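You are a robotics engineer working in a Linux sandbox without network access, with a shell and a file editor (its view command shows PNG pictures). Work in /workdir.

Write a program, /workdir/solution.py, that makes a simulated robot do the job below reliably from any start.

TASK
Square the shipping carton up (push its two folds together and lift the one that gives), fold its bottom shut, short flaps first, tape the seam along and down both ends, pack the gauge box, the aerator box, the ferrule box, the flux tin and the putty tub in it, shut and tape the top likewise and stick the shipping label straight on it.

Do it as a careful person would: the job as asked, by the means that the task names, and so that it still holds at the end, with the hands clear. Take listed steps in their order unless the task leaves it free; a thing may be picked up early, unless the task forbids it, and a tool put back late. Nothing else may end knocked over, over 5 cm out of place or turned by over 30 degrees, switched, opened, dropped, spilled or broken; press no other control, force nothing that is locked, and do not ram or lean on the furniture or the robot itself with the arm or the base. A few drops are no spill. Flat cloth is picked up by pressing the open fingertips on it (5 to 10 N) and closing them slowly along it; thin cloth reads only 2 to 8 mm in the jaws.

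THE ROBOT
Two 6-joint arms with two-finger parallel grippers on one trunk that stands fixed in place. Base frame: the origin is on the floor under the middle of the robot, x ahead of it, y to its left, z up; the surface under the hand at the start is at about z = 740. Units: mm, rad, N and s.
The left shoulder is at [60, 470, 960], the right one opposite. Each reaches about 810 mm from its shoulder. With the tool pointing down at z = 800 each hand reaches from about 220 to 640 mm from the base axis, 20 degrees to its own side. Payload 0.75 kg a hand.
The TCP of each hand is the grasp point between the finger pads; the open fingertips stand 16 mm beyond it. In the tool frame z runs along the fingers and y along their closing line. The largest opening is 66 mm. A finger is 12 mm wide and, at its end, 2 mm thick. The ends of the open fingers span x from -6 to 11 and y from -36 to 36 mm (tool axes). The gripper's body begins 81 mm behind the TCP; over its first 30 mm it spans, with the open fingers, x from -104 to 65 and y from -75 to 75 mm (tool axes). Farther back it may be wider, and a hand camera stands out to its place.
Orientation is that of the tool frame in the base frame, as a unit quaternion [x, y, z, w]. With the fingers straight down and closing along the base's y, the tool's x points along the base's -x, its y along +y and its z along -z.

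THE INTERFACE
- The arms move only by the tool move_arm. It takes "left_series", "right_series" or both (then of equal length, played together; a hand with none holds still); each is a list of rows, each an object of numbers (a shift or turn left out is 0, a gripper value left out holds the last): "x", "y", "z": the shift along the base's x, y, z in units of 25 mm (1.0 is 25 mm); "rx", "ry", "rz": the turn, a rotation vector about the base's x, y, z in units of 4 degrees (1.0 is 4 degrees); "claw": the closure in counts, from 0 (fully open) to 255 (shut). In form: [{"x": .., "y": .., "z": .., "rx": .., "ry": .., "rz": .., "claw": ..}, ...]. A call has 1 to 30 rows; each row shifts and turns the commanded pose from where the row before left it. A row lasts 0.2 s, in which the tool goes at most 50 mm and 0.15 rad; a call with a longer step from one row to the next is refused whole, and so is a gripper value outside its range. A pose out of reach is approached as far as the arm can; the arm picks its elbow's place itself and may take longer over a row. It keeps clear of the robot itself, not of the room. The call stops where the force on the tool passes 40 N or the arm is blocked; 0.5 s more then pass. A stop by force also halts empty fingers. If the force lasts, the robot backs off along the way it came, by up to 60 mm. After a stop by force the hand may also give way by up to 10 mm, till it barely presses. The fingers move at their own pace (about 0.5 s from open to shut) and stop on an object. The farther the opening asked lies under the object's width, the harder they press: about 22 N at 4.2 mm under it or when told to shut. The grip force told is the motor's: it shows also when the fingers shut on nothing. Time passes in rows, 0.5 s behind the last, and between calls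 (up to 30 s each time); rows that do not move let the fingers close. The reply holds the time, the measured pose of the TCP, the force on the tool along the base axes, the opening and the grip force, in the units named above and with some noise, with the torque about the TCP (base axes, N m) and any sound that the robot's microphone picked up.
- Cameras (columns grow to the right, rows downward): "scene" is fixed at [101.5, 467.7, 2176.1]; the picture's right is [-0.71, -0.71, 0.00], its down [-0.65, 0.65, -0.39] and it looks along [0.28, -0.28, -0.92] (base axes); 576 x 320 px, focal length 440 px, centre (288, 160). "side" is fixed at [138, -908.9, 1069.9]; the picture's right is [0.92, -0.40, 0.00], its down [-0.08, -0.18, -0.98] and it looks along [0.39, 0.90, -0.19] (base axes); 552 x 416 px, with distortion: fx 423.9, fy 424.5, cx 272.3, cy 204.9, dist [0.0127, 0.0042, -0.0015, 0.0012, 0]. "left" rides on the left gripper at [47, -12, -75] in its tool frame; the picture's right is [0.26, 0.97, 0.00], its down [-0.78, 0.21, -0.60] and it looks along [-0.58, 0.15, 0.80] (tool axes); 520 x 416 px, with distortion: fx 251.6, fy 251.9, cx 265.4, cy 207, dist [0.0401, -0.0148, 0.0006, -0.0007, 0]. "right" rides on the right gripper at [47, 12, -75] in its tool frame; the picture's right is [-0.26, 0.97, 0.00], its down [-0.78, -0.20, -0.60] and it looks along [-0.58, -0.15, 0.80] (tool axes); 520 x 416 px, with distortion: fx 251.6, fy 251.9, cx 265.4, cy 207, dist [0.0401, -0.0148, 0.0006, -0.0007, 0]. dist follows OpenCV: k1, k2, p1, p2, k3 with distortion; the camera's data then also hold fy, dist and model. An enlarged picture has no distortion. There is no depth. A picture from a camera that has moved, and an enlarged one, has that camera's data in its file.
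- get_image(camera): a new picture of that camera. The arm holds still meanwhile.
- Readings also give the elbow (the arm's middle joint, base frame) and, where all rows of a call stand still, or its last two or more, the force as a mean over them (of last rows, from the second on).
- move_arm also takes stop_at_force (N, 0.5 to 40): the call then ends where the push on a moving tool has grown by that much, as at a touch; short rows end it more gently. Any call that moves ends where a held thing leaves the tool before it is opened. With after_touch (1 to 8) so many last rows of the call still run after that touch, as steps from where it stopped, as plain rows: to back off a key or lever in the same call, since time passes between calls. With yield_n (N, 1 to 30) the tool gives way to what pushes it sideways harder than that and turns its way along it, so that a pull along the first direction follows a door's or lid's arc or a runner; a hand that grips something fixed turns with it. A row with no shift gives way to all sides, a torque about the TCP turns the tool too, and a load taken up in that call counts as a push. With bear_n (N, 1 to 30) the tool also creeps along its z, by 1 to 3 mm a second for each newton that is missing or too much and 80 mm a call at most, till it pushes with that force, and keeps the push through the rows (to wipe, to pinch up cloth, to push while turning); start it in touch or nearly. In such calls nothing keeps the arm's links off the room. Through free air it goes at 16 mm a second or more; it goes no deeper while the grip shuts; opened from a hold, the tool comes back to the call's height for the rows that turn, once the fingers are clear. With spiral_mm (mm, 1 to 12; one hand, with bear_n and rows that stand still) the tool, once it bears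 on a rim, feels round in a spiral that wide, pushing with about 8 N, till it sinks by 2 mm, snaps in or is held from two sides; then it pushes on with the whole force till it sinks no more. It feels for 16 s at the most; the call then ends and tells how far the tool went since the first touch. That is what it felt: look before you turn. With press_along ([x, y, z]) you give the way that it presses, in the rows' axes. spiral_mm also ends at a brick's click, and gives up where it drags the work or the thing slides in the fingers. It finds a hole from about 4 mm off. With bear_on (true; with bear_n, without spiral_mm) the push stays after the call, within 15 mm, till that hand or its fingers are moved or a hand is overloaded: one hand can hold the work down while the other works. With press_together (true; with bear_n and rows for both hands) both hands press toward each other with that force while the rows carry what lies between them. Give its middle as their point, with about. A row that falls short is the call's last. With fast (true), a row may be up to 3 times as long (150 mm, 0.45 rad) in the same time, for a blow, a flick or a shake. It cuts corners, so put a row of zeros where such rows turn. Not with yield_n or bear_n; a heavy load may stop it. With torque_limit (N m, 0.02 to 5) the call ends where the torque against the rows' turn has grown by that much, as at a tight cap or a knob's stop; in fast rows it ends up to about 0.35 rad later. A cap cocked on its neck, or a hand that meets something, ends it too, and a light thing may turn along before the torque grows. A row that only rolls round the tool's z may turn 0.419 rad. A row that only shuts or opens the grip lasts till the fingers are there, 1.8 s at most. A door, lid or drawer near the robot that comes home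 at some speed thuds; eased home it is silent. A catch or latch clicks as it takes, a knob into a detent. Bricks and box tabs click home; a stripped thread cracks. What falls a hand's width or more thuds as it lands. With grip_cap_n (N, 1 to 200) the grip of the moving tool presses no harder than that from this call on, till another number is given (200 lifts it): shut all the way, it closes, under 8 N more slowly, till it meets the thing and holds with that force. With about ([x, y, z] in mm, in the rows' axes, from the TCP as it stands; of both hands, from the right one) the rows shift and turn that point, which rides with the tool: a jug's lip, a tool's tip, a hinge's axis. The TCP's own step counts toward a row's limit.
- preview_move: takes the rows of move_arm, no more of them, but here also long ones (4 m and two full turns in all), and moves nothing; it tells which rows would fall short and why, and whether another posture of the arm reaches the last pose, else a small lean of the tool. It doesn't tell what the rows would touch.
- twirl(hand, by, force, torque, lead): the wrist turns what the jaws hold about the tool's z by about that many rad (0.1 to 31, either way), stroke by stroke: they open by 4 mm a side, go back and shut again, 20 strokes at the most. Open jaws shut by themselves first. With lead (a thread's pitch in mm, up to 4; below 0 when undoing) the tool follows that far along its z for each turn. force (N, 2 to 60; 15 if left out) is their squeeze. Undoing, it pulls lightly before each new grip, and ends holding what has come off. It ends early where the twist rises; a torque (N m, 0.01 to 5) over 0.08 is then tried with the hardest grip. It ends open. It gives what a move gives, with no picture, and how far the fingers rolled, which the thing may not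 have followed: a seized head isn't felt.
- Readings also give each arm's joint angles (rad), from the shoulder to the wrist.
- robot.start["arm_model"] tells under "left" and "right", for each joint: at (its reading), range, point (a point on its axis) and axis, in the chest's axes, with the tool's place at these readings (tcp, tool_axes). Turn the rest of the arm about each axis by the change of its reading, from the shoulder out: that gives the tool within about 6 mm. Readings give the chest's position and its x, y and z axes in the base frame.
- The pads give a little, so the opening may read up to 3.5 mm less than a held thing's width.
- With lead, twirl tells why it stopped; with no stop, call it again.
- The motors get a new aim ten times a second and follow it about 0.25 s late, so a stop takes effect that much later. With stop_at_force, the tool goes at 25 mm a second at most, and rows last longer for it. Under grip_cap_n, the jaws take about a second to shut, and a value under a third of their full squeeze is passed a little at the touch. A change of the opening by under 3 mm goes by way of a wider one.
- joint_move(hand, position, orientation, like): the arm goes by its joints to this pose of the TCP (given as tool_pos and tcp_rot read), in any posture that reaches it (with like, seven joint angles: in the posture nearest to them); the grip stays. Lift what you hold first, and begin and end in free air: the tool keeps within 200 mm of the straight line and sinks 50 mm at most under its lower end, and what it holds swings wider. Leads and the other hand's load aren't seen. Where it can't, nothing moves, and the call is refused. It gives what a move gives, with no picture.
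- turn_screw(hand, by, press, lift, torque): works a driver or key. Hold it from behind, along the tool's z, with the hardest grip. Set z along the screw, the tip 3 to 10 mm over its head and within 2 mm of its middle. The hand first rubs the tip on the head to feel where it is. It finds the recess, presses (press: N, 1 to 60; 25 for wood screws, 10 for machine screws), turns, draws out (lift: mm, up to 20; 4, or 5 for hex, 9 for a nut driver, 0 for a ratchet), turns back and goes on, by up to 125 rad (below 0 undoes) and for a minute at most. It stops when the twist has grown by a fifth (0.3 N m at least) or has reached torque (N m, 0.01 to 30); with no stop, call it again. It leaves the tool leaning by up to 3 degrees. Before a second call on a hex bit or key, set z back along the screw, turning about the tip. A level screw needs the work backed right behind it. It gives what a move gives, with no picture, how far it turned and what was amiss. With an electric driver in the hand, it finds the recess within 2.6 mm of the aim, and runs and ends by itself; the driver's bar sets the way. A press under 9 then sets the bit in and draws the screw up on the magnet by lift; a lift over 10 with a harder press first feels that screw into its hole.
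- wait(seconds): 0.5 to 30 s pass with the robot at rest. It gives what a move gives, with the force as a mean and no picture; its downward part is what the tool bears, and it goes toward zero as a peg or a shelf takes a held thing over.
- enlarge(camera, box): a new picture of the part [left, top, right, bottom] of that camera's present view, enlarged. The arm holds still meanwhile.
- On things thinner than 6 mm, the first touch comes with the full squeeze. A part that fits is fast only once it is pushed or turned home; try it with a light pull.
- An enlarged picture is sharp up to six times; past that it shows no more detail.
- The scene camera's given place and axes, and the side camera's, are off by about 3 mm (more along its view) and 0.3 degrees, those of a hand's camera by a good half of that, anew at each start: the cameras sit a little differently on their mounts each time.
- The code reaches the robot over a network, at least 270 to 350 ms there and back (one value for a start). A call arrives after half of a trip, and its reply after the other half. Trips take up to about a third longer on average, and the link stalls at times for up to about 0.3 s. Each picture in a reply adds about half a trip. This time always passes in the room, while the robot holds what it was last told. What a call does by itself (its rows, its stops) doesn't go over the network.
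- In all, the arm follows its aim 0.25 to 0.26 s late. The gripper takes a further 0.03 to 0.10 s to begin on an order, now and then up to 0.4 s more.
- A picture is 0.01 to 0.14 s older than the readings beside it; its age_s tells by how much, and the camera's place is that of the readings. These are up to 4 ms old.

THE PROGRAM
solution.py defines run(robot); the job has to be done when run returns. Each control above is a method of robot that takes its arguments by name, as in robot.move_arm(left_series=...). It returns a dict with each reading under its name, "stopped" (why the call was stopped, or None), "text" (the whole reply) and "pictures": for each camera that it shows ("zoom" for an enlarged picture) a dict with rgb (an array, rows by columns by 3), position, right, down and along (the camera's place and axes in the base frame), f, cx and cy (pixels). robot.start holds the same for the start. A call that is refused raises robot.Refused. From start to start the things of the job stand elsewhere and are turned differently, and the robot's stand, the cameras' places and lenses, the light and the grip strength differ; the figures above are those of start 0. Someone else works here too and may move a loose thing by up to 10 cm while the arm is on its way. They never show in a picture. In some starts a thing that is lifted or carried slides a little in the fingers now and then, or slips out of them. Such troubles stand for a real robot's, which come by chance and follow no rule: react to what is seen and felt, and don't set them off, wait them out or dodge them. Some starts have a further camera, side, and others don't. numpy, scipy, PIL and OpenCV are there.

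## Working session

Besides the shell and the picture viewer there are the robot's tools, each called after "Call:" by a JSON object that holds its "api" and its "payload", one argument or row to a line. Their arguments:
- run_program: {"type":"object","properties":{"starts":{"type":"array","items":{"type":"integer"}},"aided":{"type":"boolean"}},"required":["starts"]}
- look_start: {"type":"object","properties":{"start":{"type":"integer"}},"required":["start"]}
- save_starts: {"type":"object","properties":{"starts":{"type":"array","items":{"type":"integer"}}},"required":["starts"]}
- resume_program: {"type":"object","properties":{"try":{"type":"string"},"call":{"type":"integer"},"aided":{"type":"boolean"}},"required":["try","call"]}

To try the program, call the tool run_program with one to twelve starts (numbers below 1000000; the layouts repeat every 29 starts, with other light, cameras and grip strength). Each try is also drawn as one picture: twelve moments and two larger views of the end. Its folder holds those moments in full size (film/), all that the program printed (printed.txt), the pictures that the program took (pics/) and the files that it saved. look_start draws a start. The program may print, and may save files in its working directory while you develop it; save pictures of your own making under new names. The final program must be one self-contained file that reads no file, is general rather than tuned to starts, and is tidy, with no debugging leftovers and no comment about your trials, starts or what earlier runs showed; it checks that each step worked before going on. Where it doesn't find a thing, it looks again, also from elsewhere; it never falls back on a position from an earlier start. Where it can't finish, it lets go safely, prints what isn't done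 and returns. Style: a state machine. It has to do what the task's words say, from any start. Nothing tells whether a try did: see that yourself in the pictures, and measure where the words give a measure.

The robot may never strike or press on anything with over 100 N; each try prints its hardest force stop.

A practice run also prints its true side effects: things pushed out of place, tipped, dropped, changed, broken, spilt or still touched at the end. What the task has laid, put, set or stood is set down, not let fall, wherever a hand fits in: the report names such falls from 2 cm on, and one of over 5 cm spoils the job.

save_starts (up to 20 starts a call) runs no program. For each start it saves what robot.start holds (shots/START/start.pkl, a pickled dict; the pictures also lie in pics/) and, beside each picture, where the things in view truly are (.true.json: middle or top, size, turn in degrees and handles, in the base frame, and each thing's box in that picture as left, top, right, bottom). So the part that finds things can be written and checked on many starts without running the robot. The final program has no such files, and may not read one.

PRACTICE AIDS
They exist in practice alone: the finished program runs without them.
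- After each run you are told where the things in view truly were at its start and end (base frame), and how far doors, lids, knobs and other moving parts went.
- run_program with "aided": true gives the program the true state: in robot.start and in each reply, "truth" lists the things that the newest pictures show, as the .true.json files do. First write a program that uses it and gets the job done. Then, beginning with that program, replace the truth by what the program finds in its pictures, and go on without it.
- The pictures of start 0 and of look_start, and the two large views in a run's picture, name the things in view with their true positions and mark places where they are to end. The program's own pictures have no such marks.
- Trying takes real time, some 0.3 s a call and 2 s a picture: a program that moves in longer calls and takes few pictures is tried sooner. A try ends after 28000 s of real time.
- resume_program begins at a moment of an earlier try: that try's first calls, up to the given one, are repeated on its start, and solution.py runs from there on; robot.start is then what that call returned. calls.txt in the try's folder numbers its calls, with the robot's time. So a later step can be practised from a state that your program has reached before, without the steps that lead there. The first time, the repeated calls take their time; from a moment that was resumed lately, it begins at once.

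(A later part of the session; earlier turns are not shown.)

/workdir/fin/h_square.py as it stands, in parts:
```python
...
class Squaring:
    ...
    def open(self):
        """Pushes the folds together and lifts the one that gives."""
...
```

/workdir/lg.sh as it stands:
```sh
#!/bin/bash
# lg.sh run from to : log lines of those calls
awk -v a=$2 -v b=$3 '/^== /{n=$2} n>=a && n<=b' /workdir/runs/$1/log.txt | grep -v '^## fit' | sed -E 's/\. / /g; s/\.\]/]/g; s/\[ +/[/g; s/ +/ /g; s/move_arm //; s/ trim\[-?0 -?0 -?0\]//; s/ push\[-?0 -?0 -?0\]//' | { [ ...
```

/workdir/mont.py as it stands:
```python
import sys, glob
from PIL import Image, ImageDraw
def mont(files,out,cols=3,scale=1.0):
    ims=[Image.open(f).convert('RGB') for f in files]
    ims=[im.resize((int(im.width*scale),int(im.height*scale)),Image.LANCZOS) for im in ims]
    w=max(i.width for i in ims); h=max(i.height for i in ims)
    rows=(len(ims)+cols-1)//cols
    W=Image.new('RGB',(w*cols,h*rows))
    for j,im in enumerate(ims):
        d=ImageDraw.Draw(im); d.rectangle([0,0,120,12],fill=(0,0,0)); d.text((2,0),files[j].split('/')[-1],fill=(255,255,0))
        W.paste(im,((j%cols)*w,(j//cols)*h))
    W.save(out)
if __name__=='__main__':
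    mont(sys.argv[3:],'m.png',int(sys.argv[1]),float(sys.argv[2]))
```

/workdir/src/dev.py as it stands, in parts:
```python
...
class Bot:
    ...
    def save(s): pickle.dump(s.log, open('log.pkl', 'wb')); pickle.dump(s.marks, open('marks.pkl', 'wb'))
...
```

```bash
cd /workdir; cat fin/f_eye.py
```

```text
# ---------------------------------------------------------------- looking for things

SCENE = 'scene'
CAMERA = vec(47, 0, -75)   # a hand's camera, in the tool's axes
RESTS = (vec(215, 400, 1000), vec(200, 190, 960))
LOOKOUTS = [vec(x, y, TABLE) for x in (400, 620) for y in (-450, -150, 150, 400)]


def remounted(camera, by):
    return Pose(camera.p + camera.R @ by[:3], camera.R @ spin(np.radians(by[3:])))


class Thing:
    """What a thing looks like, and the numbers of its shape: as last seen, or as expected till it is found."""

    def __init__(self, name, colours, shape, x, spread, turns, bulk=None):
        self.name, self.colours, self.turns, self.found = name, colours, turns, False
        self.become(shape, x, spread, bulk)

    def become(self, shape, x, spread, bulk=None, others=()):
        """others: what else the numbers after its place and heading may be."""
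        self.shape, self.x, self.spread, self.bulk, self.others = shape, np.array(x, float), spread, bulk or shape, others

    def frame(self, z=TABLE):
        return Frame(level(self.x, z), self.x[2])

    def points(self):
        return np.vstack(self.shape(self.x))

    def paint(self, picture):
        """The picture as it is to be read for this thing, and how far each pixel may belong to it."""
        share, scale = picture.share(*self.colours), min(float(picture.scale(self.points().mean(0))), 2.5)
        disc = lambda radius: cv2.getStructuringElement(cv2.MORPH_ELLIPSE, (2 * math.ceil(radius * scale) + 1,) * 2)
        if self.name not in ('carton', 'gun'):   # there is print on it
            if self.name != 'label':
                near = cv2.dilate(cv2.morphologyEx(share, cv2.MORPH_OPEN, disc(1)), disc(30))
                share = np.minimum(share + near * picture.share('white' if self.name in ITEMS else 'brown'), 1)
            share = cv2.morphologyEx(share, cv2.MORPH_CLOSE, disc(5 if self.name == 'signboard' else 2.5))
        if self.name == 'label':   # what is dark round it is its feeder, not an arm
            picture = copy.copy(picture)
            picture.dark = 0 * picture.dark
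        return picture, share


class Eye:
    """Finds things. All places are as the scene camera has them; the arms are calibrated to agree."""

    def __init__(self, rig):
        self.rig = rig
        self.lens = {name: Picture(data) for name, data in rig.robot.start['pictures'].items()}
        self.table = {}   # its tint and lightness in each camera
        self.gauge(SCENE, self.lens[SCENE], vec(480, 0), 300)
        self.mount = {h: np.zeros(6) for h in SIDES}   # how a hand's camera sits off its given place
        tool = rig.arm[RIGHT].reading
        self.seat = Pose((self.lens[RIGHT].reported.p - tool.p) @ tool.R, tool.R.T @ self.lens[RIGHT].reported.R)
        self.things = {thing.name: thing for thing in (
            Thing('carton', ('brown',), lying_carton, (450, 0, -90, 2), (20, 20, 5, 0.1), range(-45, 46, 5)),
            Thing('signboard', ('white',), signboard, (700, 0, 0), (30, 30, 8), range(-32, 33, 8)),
            Thing('gun', ('orange', 'red'), lying_gun, (400, -450, 0), (20, 20, 8), range(-180, 180, 10), gun_bulk),
            Thing('label', ('white',), solid(LABEL, TABLE + FEEDER[2]), (650, -380, 0), (20, 20, 8), range(-56, 57, 8), feeder),
            *(Thing(name, (item.colour,), solid(item.size, TABLE, CIRCLE if item.round else CUBE), (480, 230, 0),
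                    (10, 10, 0.01 if item.round else 8), [0] if item.round else range(0, 180, 10))
              for name, item in ITEMS.items()))}

    def gauge(self, camera, picture, middle, reach):
        grey = picture.grey(middle, reach)
        self.table[camera] = grey, picture.lightness(grey, middle, reach, 105.0)

    def camera(self, h, picture, error=None, mount=None):
        """Where a hand's camera truly was."""
        return remounted(self.rig.arm[h].correct(picture.reported, picture.joints, error),
                         self.mount[h] if mount is None else mount)

    def look(self, camera, points, margin):
        """A new picture; that of the scene camera is enlarged round the points."""
        lens = self.lens[camera]
        low, high = np.zeros(2), lens.size
        if camera == SCENE:
            pixels = lens.pixel(np.vstack([points + margin * heading(a) for a in range(0, 360, 45)]))
            low = np.clip(pixels.min(0), 0, lens.size - 60)
            high = np.clip(pixels.max(0), low + 60, lens.size)
        box = [int(k) for k in (*low, *high)]
        picture = Picture(self.rig.call('enlarge', camera=camera, box=box)['pictures']['zoom'])
        middle, reach = points.mean(0), max(np.ptp(points, axis=0).max() / 2 + margin, 150)
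        if camera in SIDES:
            picture.joints = self.rig.arm[camera].joints
            picture.camera = self.camera(camera, picture)
        if camera not in self.table:
            self.gauge(camera, picture, middle, reach)
        grey, usual = self.table[camera]
        picture.develop(grey, min(max(picture.lightness(grey, middle, reach, usual), 0.7 * usual), 1.15 * usual))
        if camera == SCENE:
            picture.screen(np.vstack([arm.balls() for arm in self.rig.arm.values()]))
        return picture

    def match(self, picture, thing, reach, turns):
        """The best fit of a thing within reach of its last place, if it is a good one."""
        (picture, share), size = thing.paint(picture), np.ptp(thing.points(), axis=0).max()
        for name in ('signboard', 'gun'):
            if name != thing.name and thing.name != 'carton' and self.things[name].found:
                share = share * (1 - picture.cover(self.things[name].shape(self.things[name].x)))
        cell, best = 3 if size < 150 else 5, Fit(thing.x, 0.0, 1.0)
        worth = lambda found: found.match * found.seen + 0.45 * (1 - found.seen)
        for rest in (thing.x[3:], *thing.others):
            mark, x = search(picture, share, thing.shape, np.r_[thing.x[:3], rest], reach, turns, cell)
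            found = fit(picture, share, thing.shape, x, thing.spread, (2.5 * cell, 6, 4, 3))
            if mark > 0.3 and found.seen > 0.38 and worth(found) > worth(best) + 0.03:
                best = found
            if best.match > 0.85 and best.seen > 0.5:
                break
        return best if best.match > (0.42 if thing.name in ITEMS else 0.6) else None

    def spot(self, name, picture, reach, anew=False):
        """Tells whether a picture shows the thing, and takes down where."""
        thing = self.things[name]
        anew = anew or not thing.found or len(thing.turns) == 1
        found = self.match(picture, thing, reach, thing.turns if anew else range(-24, 25, 4))
        if found:
            thing.x, thing.found = found.x, True
            self.enter_up(name)
        return bool(found)

    def enter_up(self, name):
        thing = self.things[name]
        self.rig.room[name] = [bounds(part) for part in thing.bulk(thing.x)]

    def glance(self, name, camera, reach, anew=False):
        return self.spot(name, self.look(camera, self.things[name].points(), reach + 20), reach, anew)

    def find(self, name):
        """Looks for a thing: in the scene, again with the arms out of the way, and then from the hands."""
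        thing, rig = self.things[name], self.rig
        if thing.found and self.glance(name, SCENE, 40):
            return thing.frame()
        free = [h for h in SIDES if not rig.arm[h].held]
        for rest in RESTS:
            self.rest(*free, where=rest)
            if self.glance(name, SCENE, 130 if thing.found and rest is RESTS[0] else 380, True):
                return thing.frame()
        for target in [thing.points().mean(0)] * thing.found + sorted(LOOKOUTS, key=lambda p: norm(p[:2] - thing.x[:2])):
            for h in free:
                views = self.views(h, target) if target[1] * SIGN[h] > -200 else []
                if views:
                    rig.travel(h, min(views, key=lambda q: np.abs(q - rig.arm[h].q).sum()))
                    rig.wait(0.5)
                    thing.x[:2] = target[:2]
                    seen = self.glance(name, h, 200, True)
                    self.rest(h)
                    if seen:
                        return thing.frame()
                    break
        raise Trouble(f'the {name} is nowhere to be seen')

    def confirm(self):
        """Looks again, with the hands over it, whether the carton has been moved meanwhile."""
        thing = self.things['carton']
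        as_it_was = copy.copy(thing)
        as_it_was.others = ()
        found = self.match(self.look(SCENE, thing.points(), 140), as_it_was, 120, range(-24, 25, 4))
        if found and Frame(level(found.x, TABLE), found.x[2]).apart(thing.frame()) > 14:
            raise Trouble('the carton is no longer where it was')

    def peer(self, h, target, facing):
        """A picture of a point of a wall from a hand's camera, or None if the arm has no view of it."""
        rig = self.rig
        views = self.views(h, target, 230, (40, 52), bearing(-facing) + vec(0, 25, -25))
        if not views:
            return None
        rig.travel(h, min(views, key=lambda q: np.abs(q - rig.arm[h].q).sum()), OPEN)
        rig.wait(0.5)
        return self.look(h, target[None], 100)

    def rest(self, *hands, where=RESTS[0]):
        """Takes hands out of the scene camera's view of the table."""
        for h in hands:
            p = where * vec(1, SIGN[h], 1)
            if norm(self.rig.arm[h].goal.p - p) > 20:
                self.rig.enter(h, *([Pose(p, aim(-Z, x=side * Y))] for side in (1, -1)))

    def views(self, h, target, away=330, tilts=(12, 28, 42), azimuths=range(0, 360, 45)):
        """Postures in which a hand's camera sees a point from above it."""
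        found, boxes, other = [], self.rig.obstacles(), self.rig.arm[OTHER[h]].balls()
        for tilt, azimuth, roll in itertools.product(tilts, azimuths, range(0, 360, 60)):
            way = heading(azimuth) * sin(tilt) - Z * cos(tilt)
            pose = touch(target - away * way, aim(way, x=heading(roll)) @ rot(Y, 22), CAMERA)
            found += [q for q in postures(h, pose)[:1] if slack(q) > 0.2 and clearance(arm_balls(h, q, OPEN), boxes, other) > away / 7]
        return found

    def calibrate(self, h):
        """Finds how far an arm's readings are off, from varied views of the flat carton and of what lies beside it."""
        rig, carton = self.rig, self.things['carton']
        before = self.find('carton')
        beside = [thing.points().mean(0) for thing in self.things.values()
                  if thing.found and thing.name in (ITEMS if h == LEFT else ('gun', 'label'))]
        chosen, pictures = [], []
        for target, count in ((carton.points().mean(0), 5), (np.mean(beside or [carton.points().mean(0)], 0), 3)):
            views = np.array(self.views(h, target))
            for _ in range(count):
                apart = [np.linalg.norm(views - q, axis=1) for q, _ in chosen or [(rig.arm[h].q, None)]]
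                chosen.append((views[np.min(apart, 0).argmax()], count == 5))
        while chosen:
            chosen.sort(key=lambda view: -np.abs(view[0] - rig.arm[h].q).max())
            q, centred = chosen.pop()
            rig.travel(h, q, OPEN)
            rig.wait(0.5)
            pictures.append((self.look(h, carton.points(), 100), centred))
        self.rest(h)
        if self.find('carton').apart(before) > 5:
            raise Trouble('the carton was moved during the calibration')
        self.adjust(h, pictures)

    def adjust(self, h, pictures):
        """Fits the errors of an arm and of its camera so that the pictures show the things where they are."""
        carton, arm = self.things['carton'], self.rig.arm[h]
        things = [thing for thing in self.things.values() if thing.found and thing.name != 'signboard']
        shapes = {thing: thing.shape(thing.x) for thing in things}
        painted = {(p, thing): thing.paint(p) for p, _ in pictures for thing in things
                   if thing is carton or p.shows(p.pixel(thing.points().mean(0)))}
        edges = {}
        for p in (p for p, centred in pictures if centred):
            x = search(*painted[p, carton], carton.shape, carton.x, 70, range(-12, 13, 3), 5)[1]
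            x = fit(*painted[p, carton], carton.shape, x, carton.spread, (16, 12)).x
            edges[p, carton] = outline(*painted[p, carton], carton.shape(x), 14)[0]

        def errors(k):
            cameras = {p: self.camera(h, p, k[:9], k[9:15]) for p, _ in pictures}
            shapes[carton] = carton.shape(carton.x + vec(0, 0, k[15], 0))
            return np.concatenate([misfit(p, found, shapes[thing], cameras[p]) for (p, thing), found in edges.items()]) / 2

        spread = vec(*[2.5] * 6, 8, 8, 4, *[1.5] * 3, *[0.2] * 3, 0.4)
        e = solve(errors, 0 * spread, 0 * spread, spread, 15, 4)
        for reach in (12, 8, 6, 4, 3):
            for (p, thing), (shown, share) in painted.items():
                p.camera = shown.camera = self.camera(h, p, e[:9], e[9:15])
                if (p, thing) in edges or reach < 10:
                    edges[p, thing] = outline(shown, share, shapes[thing], reach)[0]
            e = solve(errors, e, 0 * e, spread, reach / 6)
        if len(errors(e)) < 500 or np.median(np.abs(errors(e))) > 0.6:
            raise Trouble(f'the views from the {h} hand do not agree')
        arm.recalibrate(e[:9])
        self.mount[h] = e[9:15]

    def held_gun(self, axes, grip):
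        """The roller's place and the gun's axes in the right tool's, if it was gripped with these axes at this point."""
        picture = self.look(RIGHT, np.array([level(self.rig.arm[RIGHT].goal.p, TABLE)]), 200)
        picture.camera = remounted(self.seat, self.mount[RIGHT])
        shares, spread = (picture.share('red'), picture.share('orange')), vec(8, 1, 5, 1.5, 8, 1.5)

        def seat(x):
            R = axes @ spin(np.radians(x[3:]))
            return R @ (x[:3] - grip), R

        fits = []
        for droop in (2, 12, 22, 32):
            x = expected = vec(0, 0, 0, 0, droop, 0)
            for reach in (10, 8, 6, 4, 3, 2):
                edges = [outline(picture, share, [part], reach)[0] for share, part in zip(shares, gun_parts(*seat(x)))]
                errors = lambda k: np.concatenate([misfit(picture, found, [part])
                                                   for found, part in zip(edges, gun_parts(*seat(k)))])
                x = solve(errors, x, expected, spread, reach / 4)
            fits.append((np.clip(1 - np.abs(errors(x)), 0, 1).sum(), x))
        mark, x = max(fits, key=lambda found: found[0])
        if mark < 20:
            raise Trouble('the tape gun is not to be seen in the fingers')
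        handle, R = seat(x)
        return handle + R @ ROLLER, R
```

```bash
cd /workdir; cat fin/g_items.py; cat fin/dev.py; cat exp/full.py
```

```text
# ---------------------------------------------------------------- the five items

PACKING_PLACE = Frame(vec(390, 50, TABLE), 0)
FLOOR = TABLE + 2 * BOARD
# Where each item goes in the carton (along, across, height of its foot); the hand's body has to fit between the flaps.
SLOTS = {'gauge box': (-40, 33, 0), 'aerator box': (30, 38, 0), 'ferrule box': (30, -33, 0),
         'putty tub': (-40, -42, 0), 'flux tin': (-40, 30, 36)}
Grasp = namedtuple('Grasp', 'R cost')   # the hand's orientation in the item's axes


class Packing:
    """Sets the items aside, where the left hand reaches them from straight above, and later into the carton."""

    PADS = vec(2, 0, 8)
    LEEWAY = 14   # of the jaws' opening on an item, which may lie askew in them
    REACH = 578   # of the left hand pointing down, from its shoulder

    def __init__(self, rig, eye):
        self.rig, self.eye = rig, eye
        self.foot = dict.fromkeys(ITEMS, TABLE)   # the height that each item stands at
        self.extent = None                        # the least x and the most y at which the table is known to bear an item
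        self.verge = 285                          # the y from which on an item is out of the way; less if room is short
        self.holding, self.packed = {}, []
        self.failed = []                          # items with the grasps that missed them

    def place(self, name):
        return self.eye.things[name].frame(self.foot[name])

    def take_down(self, name, at):
        item, thing = ITEMS[name], self.eye.things[name]
        self.foot[name] = at.origin[2]
        thing.become(solid(item.size, at.origin[2], CIRCLE if item.round else CUBE), (*at.origin[:2], at.yaw), thing.spread)
        self.eye.enter_up(name)

    def hand(self, name, at, R, back=0, up=0, gap=None):
        R = rot(Z, at.yaw) @ R
        return touch(at.at(0, 0, ITEMS[name].size[2] - 8 + up) - back * R[:, 2], R, self.PADS, gap=gap)

    def grasps(self, name, slanting):
        """The hand straight above an item; or also tilted, rolled and askew, to reach farther."""
        item = ITEMS[name]
        tilts = (0, 15, -15, 30, -30, 42, -42, 52, -52) if slanting else (0,)
        rolls = (0, 14, -14, 26, -26) if slanting and not item.round else (0,)
        skews = (0, 15, -15) if slanting and not item.round and item.size[1] < 50 else (0,)
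        found = []
        for yaw, tilt, roll, skew in itertools.product(range(0, 360, 30 if item.round else 180), tilts, rolls, skews):
            R = rot(Z, yaw + skew) @ rot(X, roll) @ rot(Y, tilt) @ aim(-Z, x=X)
            misses = sum(other == name and angle(R, tried) < 5 for other, tried in self.failed)
            found.append(Grasp(R, abs(tilt) / 600 + abs(skew) / 200 + abs(roll) / 150 + 0.1 * max(misses - 1, 0)))
        return sorted(found, key=lambda grasp: grasp.cost)

    def approach(self, name, at, R):
        gap = min(OPEN, ITEMS[name].size[1] + 22)
        return [self.hand(name, at, R, 40, 60, gap), self.hand(name, at, R, 15, 25, gap), self.hand(name, at, R, gap=gap)]

    def choose(self, h, name, slanting):
        """The mark of the best grasp, above zero if it can be done, and that grasp."""
        best = -9, -9, None
        for R, cost in self.grasps(name, slanting):
            if best[0] > 0.12 - cost / 3:
                break
            mark = self.rig.rate(h, self.approach(name, self.place(name), R), (name, 'table'), 4)[0]
            best = max(best, (min(mark, 0.12) - cost / 3 - (mark < 0), mark, R), key=lambda entry: entry[0])
        return best[1:]

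    def pick(self, h, name, slanting):
        """Lifts an item; tells whether the hand could get at it."""
        rig, eye = self.rig, self.eye
        for attempt in range(4):
            eye.find(name)
            expected, (mark, R) = self.place(name), self.choose(h, name, slanting)
            if mark < -0.05:
                return False
            rig.enter(h, self.approach(name, expected, R))
            rig.settle(h, rounds=1)
            rig.wait(0.5)
            if (eye.glance(name, h, 25) or attempt == 2) and self.place(name).apart(expected, 40) < 15:
                break
        else:
            raise Trouble(f'the {name} does not keep its place')
        _, over, down = self.approach(name, self.place(name), R)
        rig.go(h, over, step=20)
        rig.settle(h)
        rig.go(h, down, step=8, still=1)
        rig.settle(h, rounds=1)
        if rig.arm[h].miss()[2] < -10 or not rig.clasp(h, ITEMS[name].size[1], self.LEEWAY):
            self.failed.append((name, R))
            rig.grip({h: OPEN})
            rig.go(h, shifted(down, 90 * Z)._replace(gap=None))
            raise Trouble(f'the fingers missed the {name}')
        at, size = self.place(name), ITEMS[name].size
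        if not ITEMS[name].round:
            R = aim(R[:, 2] * (1, 0, 1), y=Y * R[1, 1])   # the jaws line a box up
        self.holding[h] = name, R
        rig.room.pop(name, None)
        reach = size[0] / 2 - size[2] / 2
        centres = [(self.PADS + vec(k * reach, 0, 8 - size[2] / 2) @ R) for k in (-1, 0, 1)]
        rig.arm[h].held, rig.arm[h].weight = (np.column_stack([centres, [max(size[1:]) / 2] * 3]),), 1.0
        rig.go(h, shifted(down, 70 * Z)._replace(gap=None), step=15)
        self.check(h)
        return True

    def has(self, h):
        """Whether a hand holds an item; one that has slipped out is written off."""
        if h in self.holding and not self.rig.holds(h, ITEMS[self.holding[h][0]].size[1], self.LEEWAY):
            name = self.holding.pop(h)[0]
            self.rig.arm[h].let_go()
            self.take_down(name, self.eye.things[name].frame())
        return h in self.holding

    def check(self, h):
        name = self.holding[h][0]
        if not self.has(h):
            raise Trouble(f'the {name} has slipped out of the fingers')

    def put(self, h, at, *way):
        """Sets the held item down at a place, by way of some poses, and goes back that way."""
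        rig, (name, R) = self.rig, self.holding[h]
        rig.go(h, *way, self.hand(name, at, R, up=22), step=15)
        rig.settle(h)
        self.check(h)
        rig.go(h, self.hand(name, at, R, up=0.5), step=6, still=2)
        rig.grip({h: min(OPEN, ITEMS[name].size[1] + 9)})
        del self.holding[h]
        rig.arm[h].let_go()
        self.take_down(name, at)
        rig.go(h, self.hand(name, at, R, 10, 25), *way[::-1], step=20, must=False)

    def handy(self, p, spare=0):
        """Whether a place is under the left hand and, till the carton stands, off the ground that it needs."""
        aside = p[1] >= min(self.verge, 825 - p[0]) + spare or not self.flat()
        return aside and norm((p - shoulder(LEFT))[:2]) <= self.REACH - spare

    def flat(self):
        return self.eye.things['carton'].shape is lying_carton

    def spots(self, name):
        """Free and handy places for an item, the best first."""
        near, left = self.extent
        size, boxes = ITEMS[name].size, self.rig.obstacles((name, 'table', 'trunk'))
        outline = CIRCLE[::2] if ITEMS[name].round else np.array([[i, j, 0] for i in (-1, -0.5, 0, 0.5, 1) for j in (-1, 0, 1)])
        found = []
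        for x, y, yaw in itertools.product(np.arange(near, 640, 8), np.arange(max(left, 292), 190, -12), (90, 0)):
            at = Frame(vec(x, y, TABLE), yaw)
            if self.handy(at.origin, 6):
                points = at.at(0, 0, 3) + (outline * size * (0.5, 0.5, 0)) @ rot(Z, yaw).T
                room = min(distance(points, box).min() for box in boxes)
                found.append((min(room, 22) - 0.03 * x + 0.03 * min(y, 360) - 3 * (yaw == 0), room, at))
        return [at for _, room, at in sorted(found, key=lambda entry: -entry[0]) if room > 4]

    def relays(self, h):
        """Places on the flat carton, from which the left hand can take an item anew."""
        carton, best = self.eye.things['carton'].frame(), vec(390, 20 if h == RIGHT else 150, TABLE)
        on = [Frame(carton.at(i, j, 13), yaw) for i in range(-70, 200, 30) for j in (-60, -20, 20) for yaw in (50, 0, 90)]
        return sorted(on, key=lambda at: norm(at.origin - best))

    def lay_down(self, h):
        """Puts what a hand holds at a handy place; else on the flat carton, or back where it was."""
        rig, (name, R) = self.rig, self.holding[h]
        spots = (self.spots(name) if h == LEFT else []) + (self.relays(h) if self.flat() and self.foot[name] == TABLE else [])
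        held, rig.arm[h].held = rig.arm[h].held, ()
        turned = (Frame(at.origin, at.yaw + turn) for at in spots for turn in range(0, 360, 45 if ITEMS[name].round else 180))
        plans = ((at, [self.hand(name, at, R, up=up, gap=ITEMS[name].size[1] + 9) for up in (70, 0)]) for at in turned)
        at = next((at for at, plan in plans if rig.rate(h, plan, ('table',), 4)[0] > 0.02), self.place(name))
        rig.arm[h].held = held
        high = self.hand(name, at, R, up=75)
        rig.travel(h, rig.rate(h, [high, self.hand(name, at, R)])[1])
        self.put(h, at, high)
        if h == RIGHT:
            self.eye.rest(RIGHT)

    def empty_hands(self):
        for h in SIDES:
            if self.has(h):
                self.lay_down(h)

    def fetch(self, name):
        """Brings an item to a handy place; the right hand passes on what is out of the left's reach."""
        if not self.pick(LEFT, name, True):
            if not self.flat() or not self.pick(RIGHT, name, True):
                raise Trouble(f'no hand can get at the {name}')
            self.lay_down(RIGHT)
            if not self.pick(LEFT, name, True):
                raise Trouble(f'the left hand cannot get at the {name}')
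        self.lay_down(LEFT)

    def clear(self, lane):
        """Moves aside the items that are in the carton's way or in a hand's lane, and the far ones that there is room for."""
        self.empty_hands()
        places = np.array([self.eye.find(name).origin for name in ITEMS])
        self.extent = self.extent or (min(places[:, 0].min(), STANDING_PLACE.origin[0] - 40), places[:, 1].max() + 30)
        self.rig.room['lane'] = [lane]
        far = lambda name: self.place(name).origin[0] > 600
        for _ in range(3 * len(ITEMS)):
            astray = [name for name in ITEMS if not self.handy(self.place(name).origin) or self.foot[name] > TABLE
                      or distance(self.eye.things[name].points(), lane).min() < 0]
            astray = [name for name in astray if not far(name) or self.spots(name)]
            if not astray:
                break
            name = min(astray, key=lambda name: (far(name), norm(self.place(name).origin - shoulder(LEFT))))
            if self.spots(name):
                self.fetch(name)
            else:
                self.verge = max(self.verge - 30, 195)
        del self.rig.room['lane']
        if astray:
            raise Trouble('the items do not stay where they are put')

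    def next_item(self):
        """The one in the hand, else one that the hand gets at from straight above; the one that goes on top comes last."""
        if self.has(LEFT) and self.holding[LEFT][1][2, 2] < -0.99:
            return self.holding[LEFT][0]
        self.empty_hands()
        left = [name for name in SLOTS if name not in self.packed]
        return next((name for name in left[:-1] if self.choose(LEFT, name, False)[0] > 0), left[0])

    def pack(self, name):
        rig, (i, j, z) = self.rig, SLOTS[name]
        if not self.has(LEFT):
            if np.all(np.abs(self.eye.things['carton'].frame().of(self.eye.find(name).origin)[:2]) < (END, SIDE)):
                self.packed.append(name)
                rig.room.pop(name, None)
                return
            if not self.pick(LEFT, name, False):
                self.fetch(name)
                return
        carton = self.eye.find('carton')
        R = self.holding[LEFT][1]
        yaw = carton.yaw + math.copysign(90, j) - bearing(R[:, 0])
        at = Frame(carton.at(i, j, FLOOR - TABLE + z), yaw)
        way = [self.hand(name, Frame(carton.at(i * k, j * (k + 0.2 * (k < 0.5)), up), yaw), R)
               for k, up in ((0.4, 235 - ITEMS[name].size[2] / 2), (0.8, FLOOR - TABLE + z + 48))]
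        rig.enter(LEFT, way + [self.hand(name, at, R)])
        self.check(LEFT)
        self.eye.confirm()
        rig.settle(LEFT, rounds=1)
        self.put(LEFT, at, *way)
        self.packed.append(name)
        rig.room.pop(name)

# ---------------------------------------------------------------- DEV
import pickle, traceback, sys, types, time
_m = sys.modules['_sol'] = types.ModuleType('_sol')
class Made:
    def __init__(s, name, *a): s.name, s.a = name, a
    def __call__(s, x): return FACT[s.name](*s.a)(x)
FACT = {'standing_carton': standing_carton, 'solid': solid}
def standing_carton(*a): return Made('standing_carton', *a)
def solid(*a): return Made('solid', *a)
np.set_printoptions(suppress=True, linewidth=200, precision=2)
TRUTH = {}; COUNT = [0]; MARKS = {}; CAMS = {}
_call = Rig.call
def call(self, name, **k):
    COUNT[0] += 1; r = _call(self, name, **k)
    for t in r.get('truth') or []: TRUTH[t['name']] = t
    if name == 'get_image': CAMS[k['camera']] = r['pictures'][k['camera']]
    s = f"== {COUNT[0]} {name} " + (str(len(next(iter(k.values())))) + ' ' + ''.join(h[0] for h in k) if name == 'move_arm' else k.get('camera', ''))
    if 'left_tool_pos' in r:
        s += f" t{r['t']}"
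        for h, a in self.arm.items():
            if h + '_series' in k or k.get('hand') == h: s += f"\n   {h[0]} p{(a.pose().p + a.pose().R @ a.point).round()} miss{a.miss().round()} r{angle(a.pose().R, a.goal.R):.0f} trim{a.trim.round()} F{np.round(r[h + '_contact_force'])} push{a.goal.push.round()} w{a.width} q{a.joints}"
        s += ''.join('\n   !! ' + l[:200] for l in r['text'].split('\n') if l.startswith(('heard', 'stopped')) or 'reach' in l or 'body' in l)
    open('log.txt', 'a').write(s + '\n'); return r
Rig.call = call
def flaps():
    ab = lambda k: ''.join(w[0] for w in k.split()[2:4])
    return ' '.join(f"{ab(k)}={t['now']:.0f}" for k, t in sorted(TRUTH.items()) if 'now' in t and abs(t['now']) > .9 and ab(k) not in ('bw', 'rw')) + ' ' + str([TRUTH.get('shipping carton', {}).get(k) for k in ('centre', 'yaw', 'tilt')])
def note(*a): open('log.txt', 'a').write('## ' + ' '.join(map(str, a)) + '\n')
def peek(rig, P, w=200, cam='side'):
    if not HAS_SIDE[0]: cam = 'scene'; w = w * .7
    if cam not in CAMS: rig.call('get_image', camera=cam)
    c = CAMS[cam]; H, W = c['rgb'].shape[:2]; d = P - np.array(c['position']); x = c['cx'] + c['f'] * (d @ c['right']) / (d @ c['along']); y = c['cy'] + c['f'] * (d @ c['down']) / (d @ c['along']); hh = w * H / W
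    x = min(max(x - w / 2, 0), W - w); y = min(max(y - hh / 2, 0), H - hh); rig.call('enlarge', camera=cam, box=[float(x), float(y), float(x + w), float(y + hh)]); open('log.txt', 'a').write('## ' + flaps() + '\n')
RESUMED = False; HAS_SIDE = [False]
def register():
    for n, c in list(globals().items()):
        if isinstance(c, (type, types.FunctionType)) and c.__name__ == n and c.__module__ in (__name__, Rig.__module__, Pose.__module__, None, 'builtins') and n != 'register': c.__module__ = '_sol'; setattr(_m, n, c)
def mark(name, job):
    rig = job.rig; rig.wait(.5); robot, rig.robot = rig.robot, None
    for p in job.eye.lens.values(): p.rgb = p.rgb[:1, :1]
    MARKS[f'{name}@{COUNT[0]}'] = pickle.dumps((job, COUNT[0], TRUTH)); rig.robot = robot; pickle.dump(MARKS, open('marks.pkl', 'wb')); open('log.txt', 'a').write(f'## MARK {name}@{COUNT[0]}\n')
def resume(robot):
    import glob, re
    global RESUMED
    if 't' not in robot.start or robot.start['t'] < 1: return Job(robot), 'survey'
    for run, n in re.findall(r'(\S+) (\d+)', open('/workdir/resume.txt').read()):
        f = f'/workdir/runs/{run}/log.txt'; m = re.search(r'wait +t([\d.]+)\n## MARK (\w+@' + n + ')\n', open(f).read())
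        job, n, T = pickle.loads(pickle.load(open(f.replace('log.txt', 'marks.pkl'), 'rb'))[m[2]])
        FOUND.append((max(norm(a.reading.p - robot.start[h + '_tool_pos']) for h, a in job.rig.arm.items()) + .05 * abs(float(m[1]) - robot.start['t']), f, m[2], job, n, T))
    off, f, name, job, COUNT[0], T = min(FOUND, key=lambda e: e[0]); TRUTH.update(T); job.rig.robot = robot; RESUMED = True; note('resumed', f[14:-8], name, round(off, 1))
    for a in job.rig.arm.values(): a.read(robot.start); a.lapsed = getattr(a, 'lapsed', False)
    return job, name.split('@')[0]
FOUND = []; TRACE = {}; STATE = ['']
_move = Rig.move
def move(self, paths, *a, **k):
    try: return _move(self, paths, *a, **k)
    finally:
        t = TRACE.get(STATE[0])
        if t and (len(t) < 3 or any(norm(self.arm[h].goal.push) > 0 for h in paths)): peek(self, vec(*t[0]), t[1])
Rig.move = move
def watch(*states):
    for name in states:
        def step(self, f=getattr(Job, name), name=name):
            HAS_SIDE[0] = 'side' in self.eye.lens; mark(name, self); STATE[0] = name; t0 = time.process_time()
            try: r = f(self)
            except (Trouble, self.rig.robot.Refused) as e: note('TROUBLE', name, e, flaps()); peek(self.rig, level(self.carton.x, 830), 330); raise
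            except Exception as e: note('TROUBLE', name, 'CRASH', traceback.format_exc().replace('\n', ' | ')[-600:]); raise Trouble('crash ' + repr(e))
            note(name, '>', r, f'cpu{time.process_time() - t0:.0f}m{__import__("resource").getrusage(0).ru_maxrss >> 10}', time.strftime('%H:%M'), self.carton.x.round().astype(int).tolist(), flaps()); return r
        setattr(Job, name, step)
_spot = Eye.spot
def spot(self, name, picture, reach, anew=False):
    r = _spot(self, name, picture, reach, anew); t = TRUTH.get({'carton': 'shipping carton', 'label': 'shipping label'}.get(name, name), {})
    open('log.txt', 'a').write(f"## spot {name} {r} {self.things[name].x.round(1)} true {t.get('centre')} {t.get('yaw')} {flaps().split('[')[0] if name == 'carton' else ''}\n"); return r
Eye.spot = spot
_match = Eye.match
_fit = fit
def fit(*a, **k):
    r = _fit(*a, **k); open('log.txt', 'a').write(f"## fit {r.x.round(1)} match {r.match:.2f} seen {r.seen:.2f}\n"); return r
_roll = Taping.roll
def roll(self, top, steps):
    out = []
    for s in steps:
        n = len(self.rig.heard); _roll(self, top, [s]); p = self.arm.pose(); out.append(' '.join(map(str, [*(top.of(p.p + p.R @ self.arm.point) * vec(-1, 1, 1)).round().astype(int), ''.join(w.strip()[0] for w in ','.join(self.rig.heard[n:]).split(',') if w).replace('s', 'SNAP')])))
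    note('ROLL', '; '.join(out))
Taping.roll = roll
def told(cls, name):
    def wrapped(self, *a, f=getattr(cls, name), **k):
        r = f(self, *a, **k); note('RESULT', name, r if name != 'held_gun' else (r[0].round(), np.degrees(turn_between(a[0], r[1])).round()), TRUTH.get('shipping label') if name == 'askew' else ''); return r
    setattr(cls, name, wrapped)
told(Taping, 'inspect'); told(Labelling, 'askew'); told(Eye, 'held_gun')
register()
watch('survey','calibrate','clear','slide','square','stand','place','fold','take_gun','tape','stow_gun','inspect','turn','splay','pack','carry','take_label','lay_label','rub_label')
def run(robot):
    job, state = resume(robot)
    job.run(state)
```

```bash
cd /workdir; grep -n "RESULT inspect" runs/061*/log.txt | cut -c1-200; Q=1 ./lg.sh 061_start33 770 790 | cut -c1-200 | head -60; ls runs/061_start33/pics | sed -n '/^77\|^78/p'
```

```text
runs/061_start10/log.txt:906:## RESULT inspect (np.float64(1.0), [np.int64(40), np.int64(40)]) 
runs/061_start10/log.txt:1643:## RESULT inspect (np.float64(1.0), [np.int64(40), np.int64(40)]) 
runs/061_start12/log.txt:906:## RESULT inspect (np.float64(1.0), [np.int64(0)]) 
runs/061_start12/log.txt:1083:## RESULT inspect (np.float64(1.0), [np.int64(40)]) 
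runs/061_start12/log.txt:1784:## RESULT inspect (np.float64(1.0), [np.int64(40), np.int64(40)]) 
runs/061_start30/log.txt:994:## RESULT inspect (np.float64(1.0), [np.int64(40), np.int64(38)]) 
runs/061_start30/log.txt:1791:## RESULT inspect (np.float64(1.0), [np.int64(40), np.int64(40)]) 
runs/061_start33/log.txt:842:## RESULT inspect (np.float64(0.8421052631578947), [np.int64(40), np.int64(40)]) 
runs/061_start33/log.txt:1016:## RESULT inspect (np.float64(0.8596491228070176), [np.int64(40), np.int64(40)]) 
runs/061_start33/log.txt:1731:## RESULT inspect (np.float64(0.8070175438596491), [np.int64(40), np.int64(40)]) 
runs/061_start33/log.txt:1906:## RESULT inspect (np.float64(0.8070175438596491), [np.int64(40), np.int64(40)]) 
runs/061_start33/log.txt:2079:## RESULT inspect (np.float64(0.8157894736842105), [np.int64(40), np.int64(40)]) 
runs/061_start8/log.txt:878:## RESULT inspect (np.float64(1.0), [np.int64(40), np.int64(40)]) 
runs/061_start9/log.txt:1098:## RESULT inspect (np.float64(1.0), [np.int64(40), np.int64(36)]) 

770 2 r t1883.2 | r p[445 -515 799] miss[-1 -1 1] r0 trim[3 -0 1] F[-2 -0 2] w21.9 q[-0.29 0.27 2.45 2.3 0.39 0.58]
771 9 r t1885.9 | r p[444 -514 755] miss[-0 -2 2] r0 trim[3 -0 1] F[-5 -0 3] w21.8 q[-0.29 0.44 2.44 2.55 0.51 0.31]
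772 3 r t1887.6 | r p[445 -514 755] miss[-2 -1 1] r1 trim[3 -0 1] F[-3 1 3] w65.6 q[-0.29 0.44 2.44 2.55 0.51 0.3 ]
773 12 r t1890.9 | r p[459 -593 936] miss[-1 -1 -1] r0 trim[3 -0 1] F[0 1 -5] w65.6 q[-0.53 -0.02 2.17 0.95 0.57 1.85] |## stow_gun > inspect cpu1m187 03:38 [397, -93, -28, 92, 90, 81, 79, 90] bb=90 b
774 wait t1892.3 |## MARK inspect@774
775 16 l t1896.4 | l p[203 399 981] miss[2 -2 3] r1 F[3 -2 2] w0.0 q[0.44 -0.64 2.34 -0.03 1.45 2.06]
776 14 r t1900.2 | r p[202 -398 984] miss[2 -0 -0] r0 F[4 -0 2] w65.6 q[0.41 -0.64 2.34 0.06 1.44 2.07]
777 enlarge scene |## spot carton True [398.4 -94.6 -27.9 92.3 90 81.2 80.9 90 ] true [368.0, -171.0, 792.0] 152.0 bb=90 bt=90 fb=90 ft=90 lb=90 lt=96 lw=88 rb=90 rt=90 
778 enlarge scene
779 13 l t1905.2 | l p[212 2 914] miss[3 -2 1] r0 F[-2 5 0] w0.0 q[1.29 0.25 1.76 -0.2 0.73 1.5 ]
780 3 l t1907.5 | l p[211 2 913] miss[4 -1 2] r0 F[-1 1 -1] w66.0 q[1.29 0.25 1.76 -0.19 0.73 1.49]
781 wait t1908.8
782 enlarge left
783 13 l t1913.1 | l p[203 397 980] miss[2 0 5] r1 F[2 -2 2] w66.0 q[0.44 -0.64 2.34 -0.03 1.44 2.07]
784 20 r t1918.0 | r p[539 -224 909] miss[2 -1 -2] r0 F[-9 -1 0] w65.6 q[0.14 0.7 1.22 0.96 1.36 2.27]
785 wait t1919.5
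786 enlarge right
787 20 r t1925.0 | r p[203 -399 983] miss[1 0 1] r1 F[4 2 1] w65.6 q[0.41 -0.64 2.34 0.06 1.44 2.06] |## RESULT inspect (np.float64(0.8070175438596491), [np.int64(40), np.int64(40)])  |## inspect > ta
788 wait t1926.3 |## MARK take_gun@788
789 enlarge scene |## spot gun True [404.9 -520.3 10.2] true None None 
790 14 r t1930.8 | r p[442 -509 934] miss[2 0 1] r0 F[-5 2 0] w65.6 q[-0.33 -0.13 2.31 0.95 0.51 1.89]
770_zoom.json
770_zoom.png
774_zoom.json
774_zoom.png
778_zoom.json
778_zoom.png
781_zoom.json
781_zoom.png
789_zoom.json
789_zoom.png
```

```bash
cd /workdir; cat fin/h_square.py | head -150
```

```text
# ---------------------------------------------------------------- squaring the carton up

STANDING_PLACE = Frame(vec(380, -30, TABLE), -90)
FOLDING_PLACE = Frame(vec(405, -95, TABLE), -28)


def pinch(h, centre, axes, skew, bend, along, slant, roll, back=0, gap=None):
    """The fingers on a short bottom flap, which they bend outward; axes: along the carton, to its top, across it."""
    a, t, w = axes.T
    b, out = a * cos(skew) + w * sin(skew), (w * cos(skew) - a * sin(skew)) * SIGN[h]
    hinge = centre - SIGN[h] * LONG / 2 * a + BOARD / 2 * out + along * b - SHORT_WALL / 2 * t
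    R = aim((t * cos(bend[1]) - out * sin(bend[1])) * cos(slant) - b * sin(slant), x=-b * roll)
    return Pose(hinge + 62 * (out * sin(bend[0]) - t * cos(bend[0])) - back * R[:, 2], R, ZERO, gap)


class Squaring:
    """Opens the flat carton between the hands, bends its corners till it stays square and stands it bottom up."""

    AJAR, OVERBEND = 20, 135   # the angle that it rests at once opened, and the one that it is then bent to

    def __init__(self, rig, eye):
        self.rig, self.eye, self.carton = rig, eye, eye.things['carton']
        self.force = 11

    def stop(self, at, dip, j=0, out=0, up=0, push=ZERO):
        """The shut left hand against the fold that stays down."""
        return touch(at.at(-LONG / 2 - 2 - out, j, 2 + up), aim(at.u * cos(dip) - Z * sin(dip), x=at.v), (2.5, 0, 16), push, 0)

    def fork(self, at, dip, j=0, out=0, up=0, push=ZERO, opened=2):
        """The edges of the open right fingers against the fold that gives."""
        toward = lambda a: at.u * cos(a) + Z * sin(a)
        fold = at.at(LONG / 2 + out, j, 4 + up) + SHORT * toward(opened)
        return touch(fold - 7 * toward(dip + 19), aim(-toward(dip), x=at.u), (-4, 0, 16), push, OPEN)

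    def lifting(self, at, opened, force=1.0, **more):
        """The fork on the fold's arc: slanted under it at first, then steep, so that it pushes toward the other fold."""
        diagonal = unit(at.u * (LONG + SHORT * cos(opened)) + Z * SHORT * sin(opened))
        return self.fork(at, np.interp(opened, (25, 50), (58, 72)), opened=opened,
                         push=-force * np.interp(opened, (14, 50), (self.force, 6)) * diagonal, **more)

    def cradle(self, at, opened, roll, force=1.0, back=0):
        """The right fingertips on both sides of the raised fold. Near square they press down, so that the table holds the carton."""
        dip = np.interp(opened, (90, 140), (45, 62))
        gap = min(28 / (sin(dip) + cos(dip) / math.tan(math.radians(max(opened, dip)))) + np.interp(opened, (65, 86), (0, 12)), 60)
        way, across = at.u * cos(dip) + Z * sin(dip), Z * cos(dip) - at.u * sin(dip)
        upper = at.at(LONG / 2 + SHORT * cos(opened) - 25, 0, 2 * BOARD + SHORT * sin(opened))
        along, down = (np.interp(opened, (25, 60, 84, 100, 135), k) for k in ((11, 8, 6, 3, 0), (2, 4, 20, 16, 10)))
        return touch(upper - gap / 2 * across + back * way, aim(-way, x=roll * at.v), (2.5, 0, 16),
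                     -force * (along * at.u + down * Z), OPEN if back else gap)

    def clamps(self, h, at, goal):
        """Ways for a hand to get at its fold and to go with it."""
        hand = self.stop if h == LEFT else functools.partial(self.fork, opened=max(self.carton.x[3] - 2, 2))
        for dip, j in itertools.product((75, 62, 50, 86), (0, -45, 45, -90)):
            yield [hand(at, dip, j, 6, 90), hand(at, dip, j, 9, 12), hand(at, dip, j, 9),
                   *(hand(k, dip, j, push=4 * SIGN[h] * k.u - 1.5 * Z) for k in (at, Frame(at.toward(goal, 0.3).origin, at.yaw), goal)),
                   hand(goal, dip, j, 10, 3), hand(goal, dip, j, 10, 90)]

    def lane(self):
        """The room that the left hand needs beside the flat carton."""
        return self.carton.frame().box((-LONG / 2 - 20, 0, 20), (70, 70, 60))

    def arc(self, first, last):
        return np.linspace(first, last, 2 + int(abs(last - first) / 11))

    def stops(self, at):
        return [self.stop(at, 50, out=out, up=up) for out, up in ((45, 200), (10, 90), (10, 15))]

    def lifts(self, at):
        return [self.lifting(at, 2, 0, out=14, up=up) for up in (90, 20, 0)] + [self.lifting(at, a) for a in self.arc(14, 76)]

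    def cradles(self, at, opened, roll):
        ready = self.cradle(at, opened, roll, 0, 45)
        return [shifted(ready, 50 * Z), ready] + [self.cradle(at, a, roll) for a in self.arc(opened, self.OVERBEND)]

    def suits(self, at, spare=2):
        """Whether there is room at a place to open the carton, and the hands can do all that it takes."""
        mark = lambda h, plan: self.rig.rate(h, plan, ('carton', 'table'))[0]
        rim = at.origin + np.array([[i, j, 8] for i in range(-125, 301, 25) for j in (-137, -68, 0, 68, 137)]) @ rot(Z, at.yaw).T
        return (min(distance(rim, box).min() for box in self.rig.obstacles(('carton', 'table', 'trunk'))) > spare
                and mark(LEFT, [*self.stops(at), self.stop(at, 50, out=10)]) > spare / 200 - 0.03
                and mark(RIGHT, self.lifts(at)) > spare / 200 - 0.03
                and max(mark(RIGHT, self.cradles(at, self.AJAR, roll)) for roll in (1, -1)) > spare / 200 - 0.03)

    def site(self):
        """The nearest to the best place for opening the carton and standing it up that has room for it."""
        now = self.carton.frame()
        cost = lambda at: abs(at.origin[0] - 480) + 0.3 * abs(at.origin[1] + 40) + 3 * abs(at.yaw + 90) - 25 * (at is now)
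        sites = [Frame(vec(x, y, TABLE), yaw) for x in range(495, 400, -15) for y in range(-70, 111, 30)
                 for yaw in (-90, -97, -83, -104, -76)]
        for at in sorted([now] + sites, key=cost):
            if self.suits(at, 4 if at is now else 10) and self.tipping(at, 92)[0] > 0:
                return at
        if self.suits(now):
            return now
        raise Trouble('there is no room to open the carton')

    def slide(self, goal):
        """Takes the flat carton to a place between the two hands."""
        rig, at = self.rig, self.carton.frame()
        plans = {}
        for h in SIDES:
            ways = list(self.clamps(h, at, goal))
            plans[h] = ways[rig.enter(h, *ways, but=('carton', 'table'), bias=0.004)]
        part = lambda i, k: {h: plan[i:k] for h, plan in plans.items()}
        self.eye.confirm()
        rig.move(part(1, 2), step=20)
        rig.settle(*SIDES)
        rig.move(part(2, 4), step=6, still=1)
        rig.move(part(4, 6), step=12, turn=3, still=1)
        self.carton.x[:3] = *goal.origin[:2], goal.yaw
        self.eye.enter_up('carton')
        rig.move(part(6, 8), step=15)

    def brace(self, at, ready):
        """Brings the right hand to a pose and stands the left just outside its fold; tells where that will stop the carton."""
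        rig = self.rig
        rig.enter(LEFT, self.stops(at)[1:])
        self.eye.confirm()
        rig.move({LEFT: self.stops(at)[-1], RIGHT: ready}, step=20)
        rig.settle(*SIDES)
        rig.go(LEFT, self.stop(at, 50, out=9, push=-9 * Z), self.stop(at, 50, out=9, push=7 * at.u - 18 * Z), step=7, still=1)
        return Frame(at.at(-7, 0), at.yaw)

    def expect(self, at, opened):
        self.carton.become(lying_carton, (*at.origin[:2], at.yaw, opened), (20, 20, 5, 12), others=(85, 55, 25, 2))
        self.eye.enter_up('carton')

    def open(self):
        """Pushes the folds together and lifts the one that gives."""
        rig, at = self.rig, self.carton.frame()
        plan = self.lifts(at)
        rig.enter(RIGHT, plan)
        home = self.brace(at, plan[1])
        rig.go(RIGHT, plan[2], self.lifting(home, 2, 0.2), step=5, still=1)
        rig.go(RIGHT, self.lifting(home, 10, 0.3), self.lifting(home, 12), step=4, still=2)
        self.force = min(self.force + 3, 17)
        rig.go(RIGHT, *self.lifts(home)[3:], step=10, must=False)
        rig.wait(10)
        self.expect(home, self.AJAR)
        rig.move({RIGHT: [self.lifting(home, a, 0) for a in self.arc(65, 22)], LEFT: self.stop(at, 50, out=9, push=-4 * Z)}, step=12)
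        rig.move({RIGHT: [self.lifting(home, 22, 0, out=30, up=up) for up in (10, 90)], LEFT: self.stops(at)[:0:-1]}, step=25)

    def bend(self):
        """Pushes the opened carton far past square, since its creases give a third of that back."""
        rig, at, opened = self.rig, self.carton.frame(), self.AJAR if self.carton.x[3] < 28 else self.carton.x[3]
        roll = (1, -1)[rig.enter(RIGHT, *(self.cradles(at, opened, roll) for roll in (1, -1)), but=('carton',))]
        ready, home, braced = self.cradle(at, opened, roll, 0, 45), at, opened < 76
```

```bash
cd /workdir; python3 -c "
from PIL import Image
ims=[Image.open(f'runs/061_start33/pics/{n}_zoom.png') for n in (774,778,781)]
W=sum(i.width for i in ims); H=max(i.height for i in ims)
m=Image.new('RGB',(W,H)); x=0
for i in ims: m.paste(i,(x,0)); x+=i.width
m.save('m.png'); print(m.size)"; ls runs/061_start33/pics | tail -60 | grep png | tr '\n' ' '; cat pic.py
```

```text
(1616, 417)
789_zoom.png 791_zoom.png 792_zoom.png 794_zoom.png 800_zoom.png 830_zoom.png 841_zoom.png 842_zoom.png 846_zoom.png 850_zoom.png 853_zoom.png 856_zoom.png 864_zoom.png 866_zoom.png 867_zoom.png 869_zoom.png 875_zoom.png 905_zoom.png 916_zoom.png 917_zoom.png 921_zoom.png 925_zoom.png 928_zoom.png 929_zoom.png 934_zoom.png 943_zoom.png 945_zoom.png 950_zoom.png 973_zoom.png 974_zoom.png """pic.py cols scale run:from-to[:camera] ... : the enlarged pictures of those calls of my log"""
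import sys,re,glob,os
def pics(run):
    calls=[(int(m[1]),m[2]) for m in re.finditer(r'^== (\d+) enlarge (\w+)',open(f'/workdir/runs/{run}/log.txt').read(),re.M)]
    files=sorted(glob.glob(f'/workdir/runs/{run}/pics/*zoom.png'),key=lambda f:int(os.path.basename(f).split('_')[0]))
    return [(n,c,f) for (n,c),f in zip(calls,files[len(files)-len(calls):])]
if __name__=='__main__':
    out=[]
    for a in sys.argv[3:]:
        run,span,*cam=a.split(':'); lo,hi=(list(map(int,span.split('-')))*2)[:2]
        for n,c,f in pics(run):
            if lo<=n<=hi and (not cam or c[0] in cam[0]):
                g=f'/tmp/{run[-7:].replace("start","s")}_{n}{c[0]}.png'; os.system(f'cp {f} {g}'); out.append(g)
    print(*[os.path.basename(f) for f in out]); os.system(f'cd /workdir; python3 mont.py {sys.argv[1]} {sys.argv[2]} '+' '.join(out))
```

View /workdir/m.png

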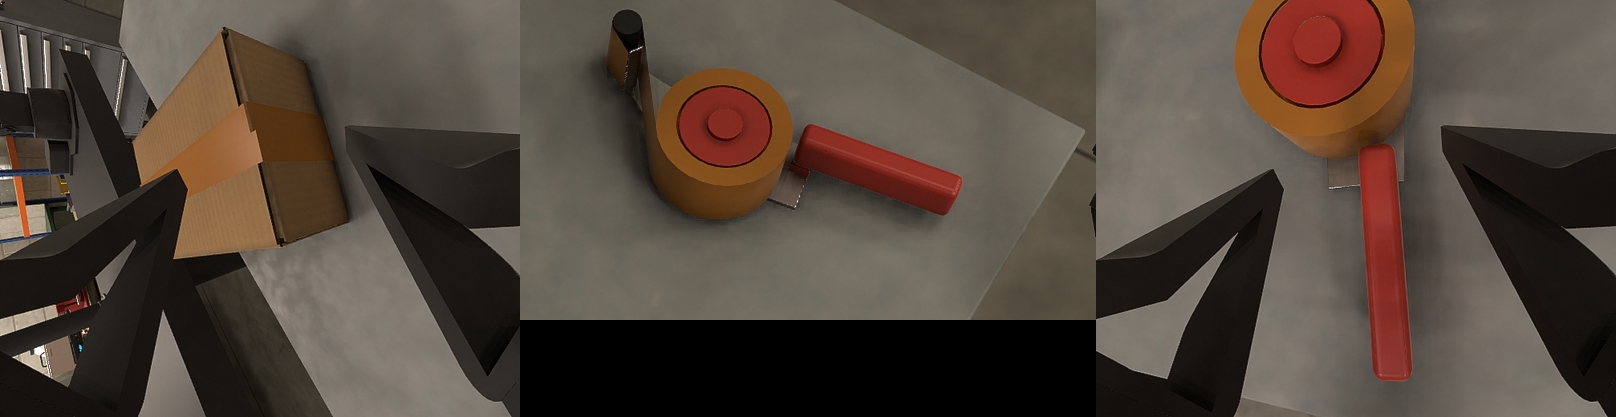

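```bash
cd /workdir; grep -n "MARK inspect" runs/061_start33/log.txt; python3 pic.py 2 1.4 061_start33:778-778 061_start33:782-782
```

```text
819:## MARK inspect@345
993:## MARK inspect@421
1708:## MARK inspect@700
1883:## MARK inspect@774
2056:## MARK inspect@847
s33_778s.png s33_782l.png
```

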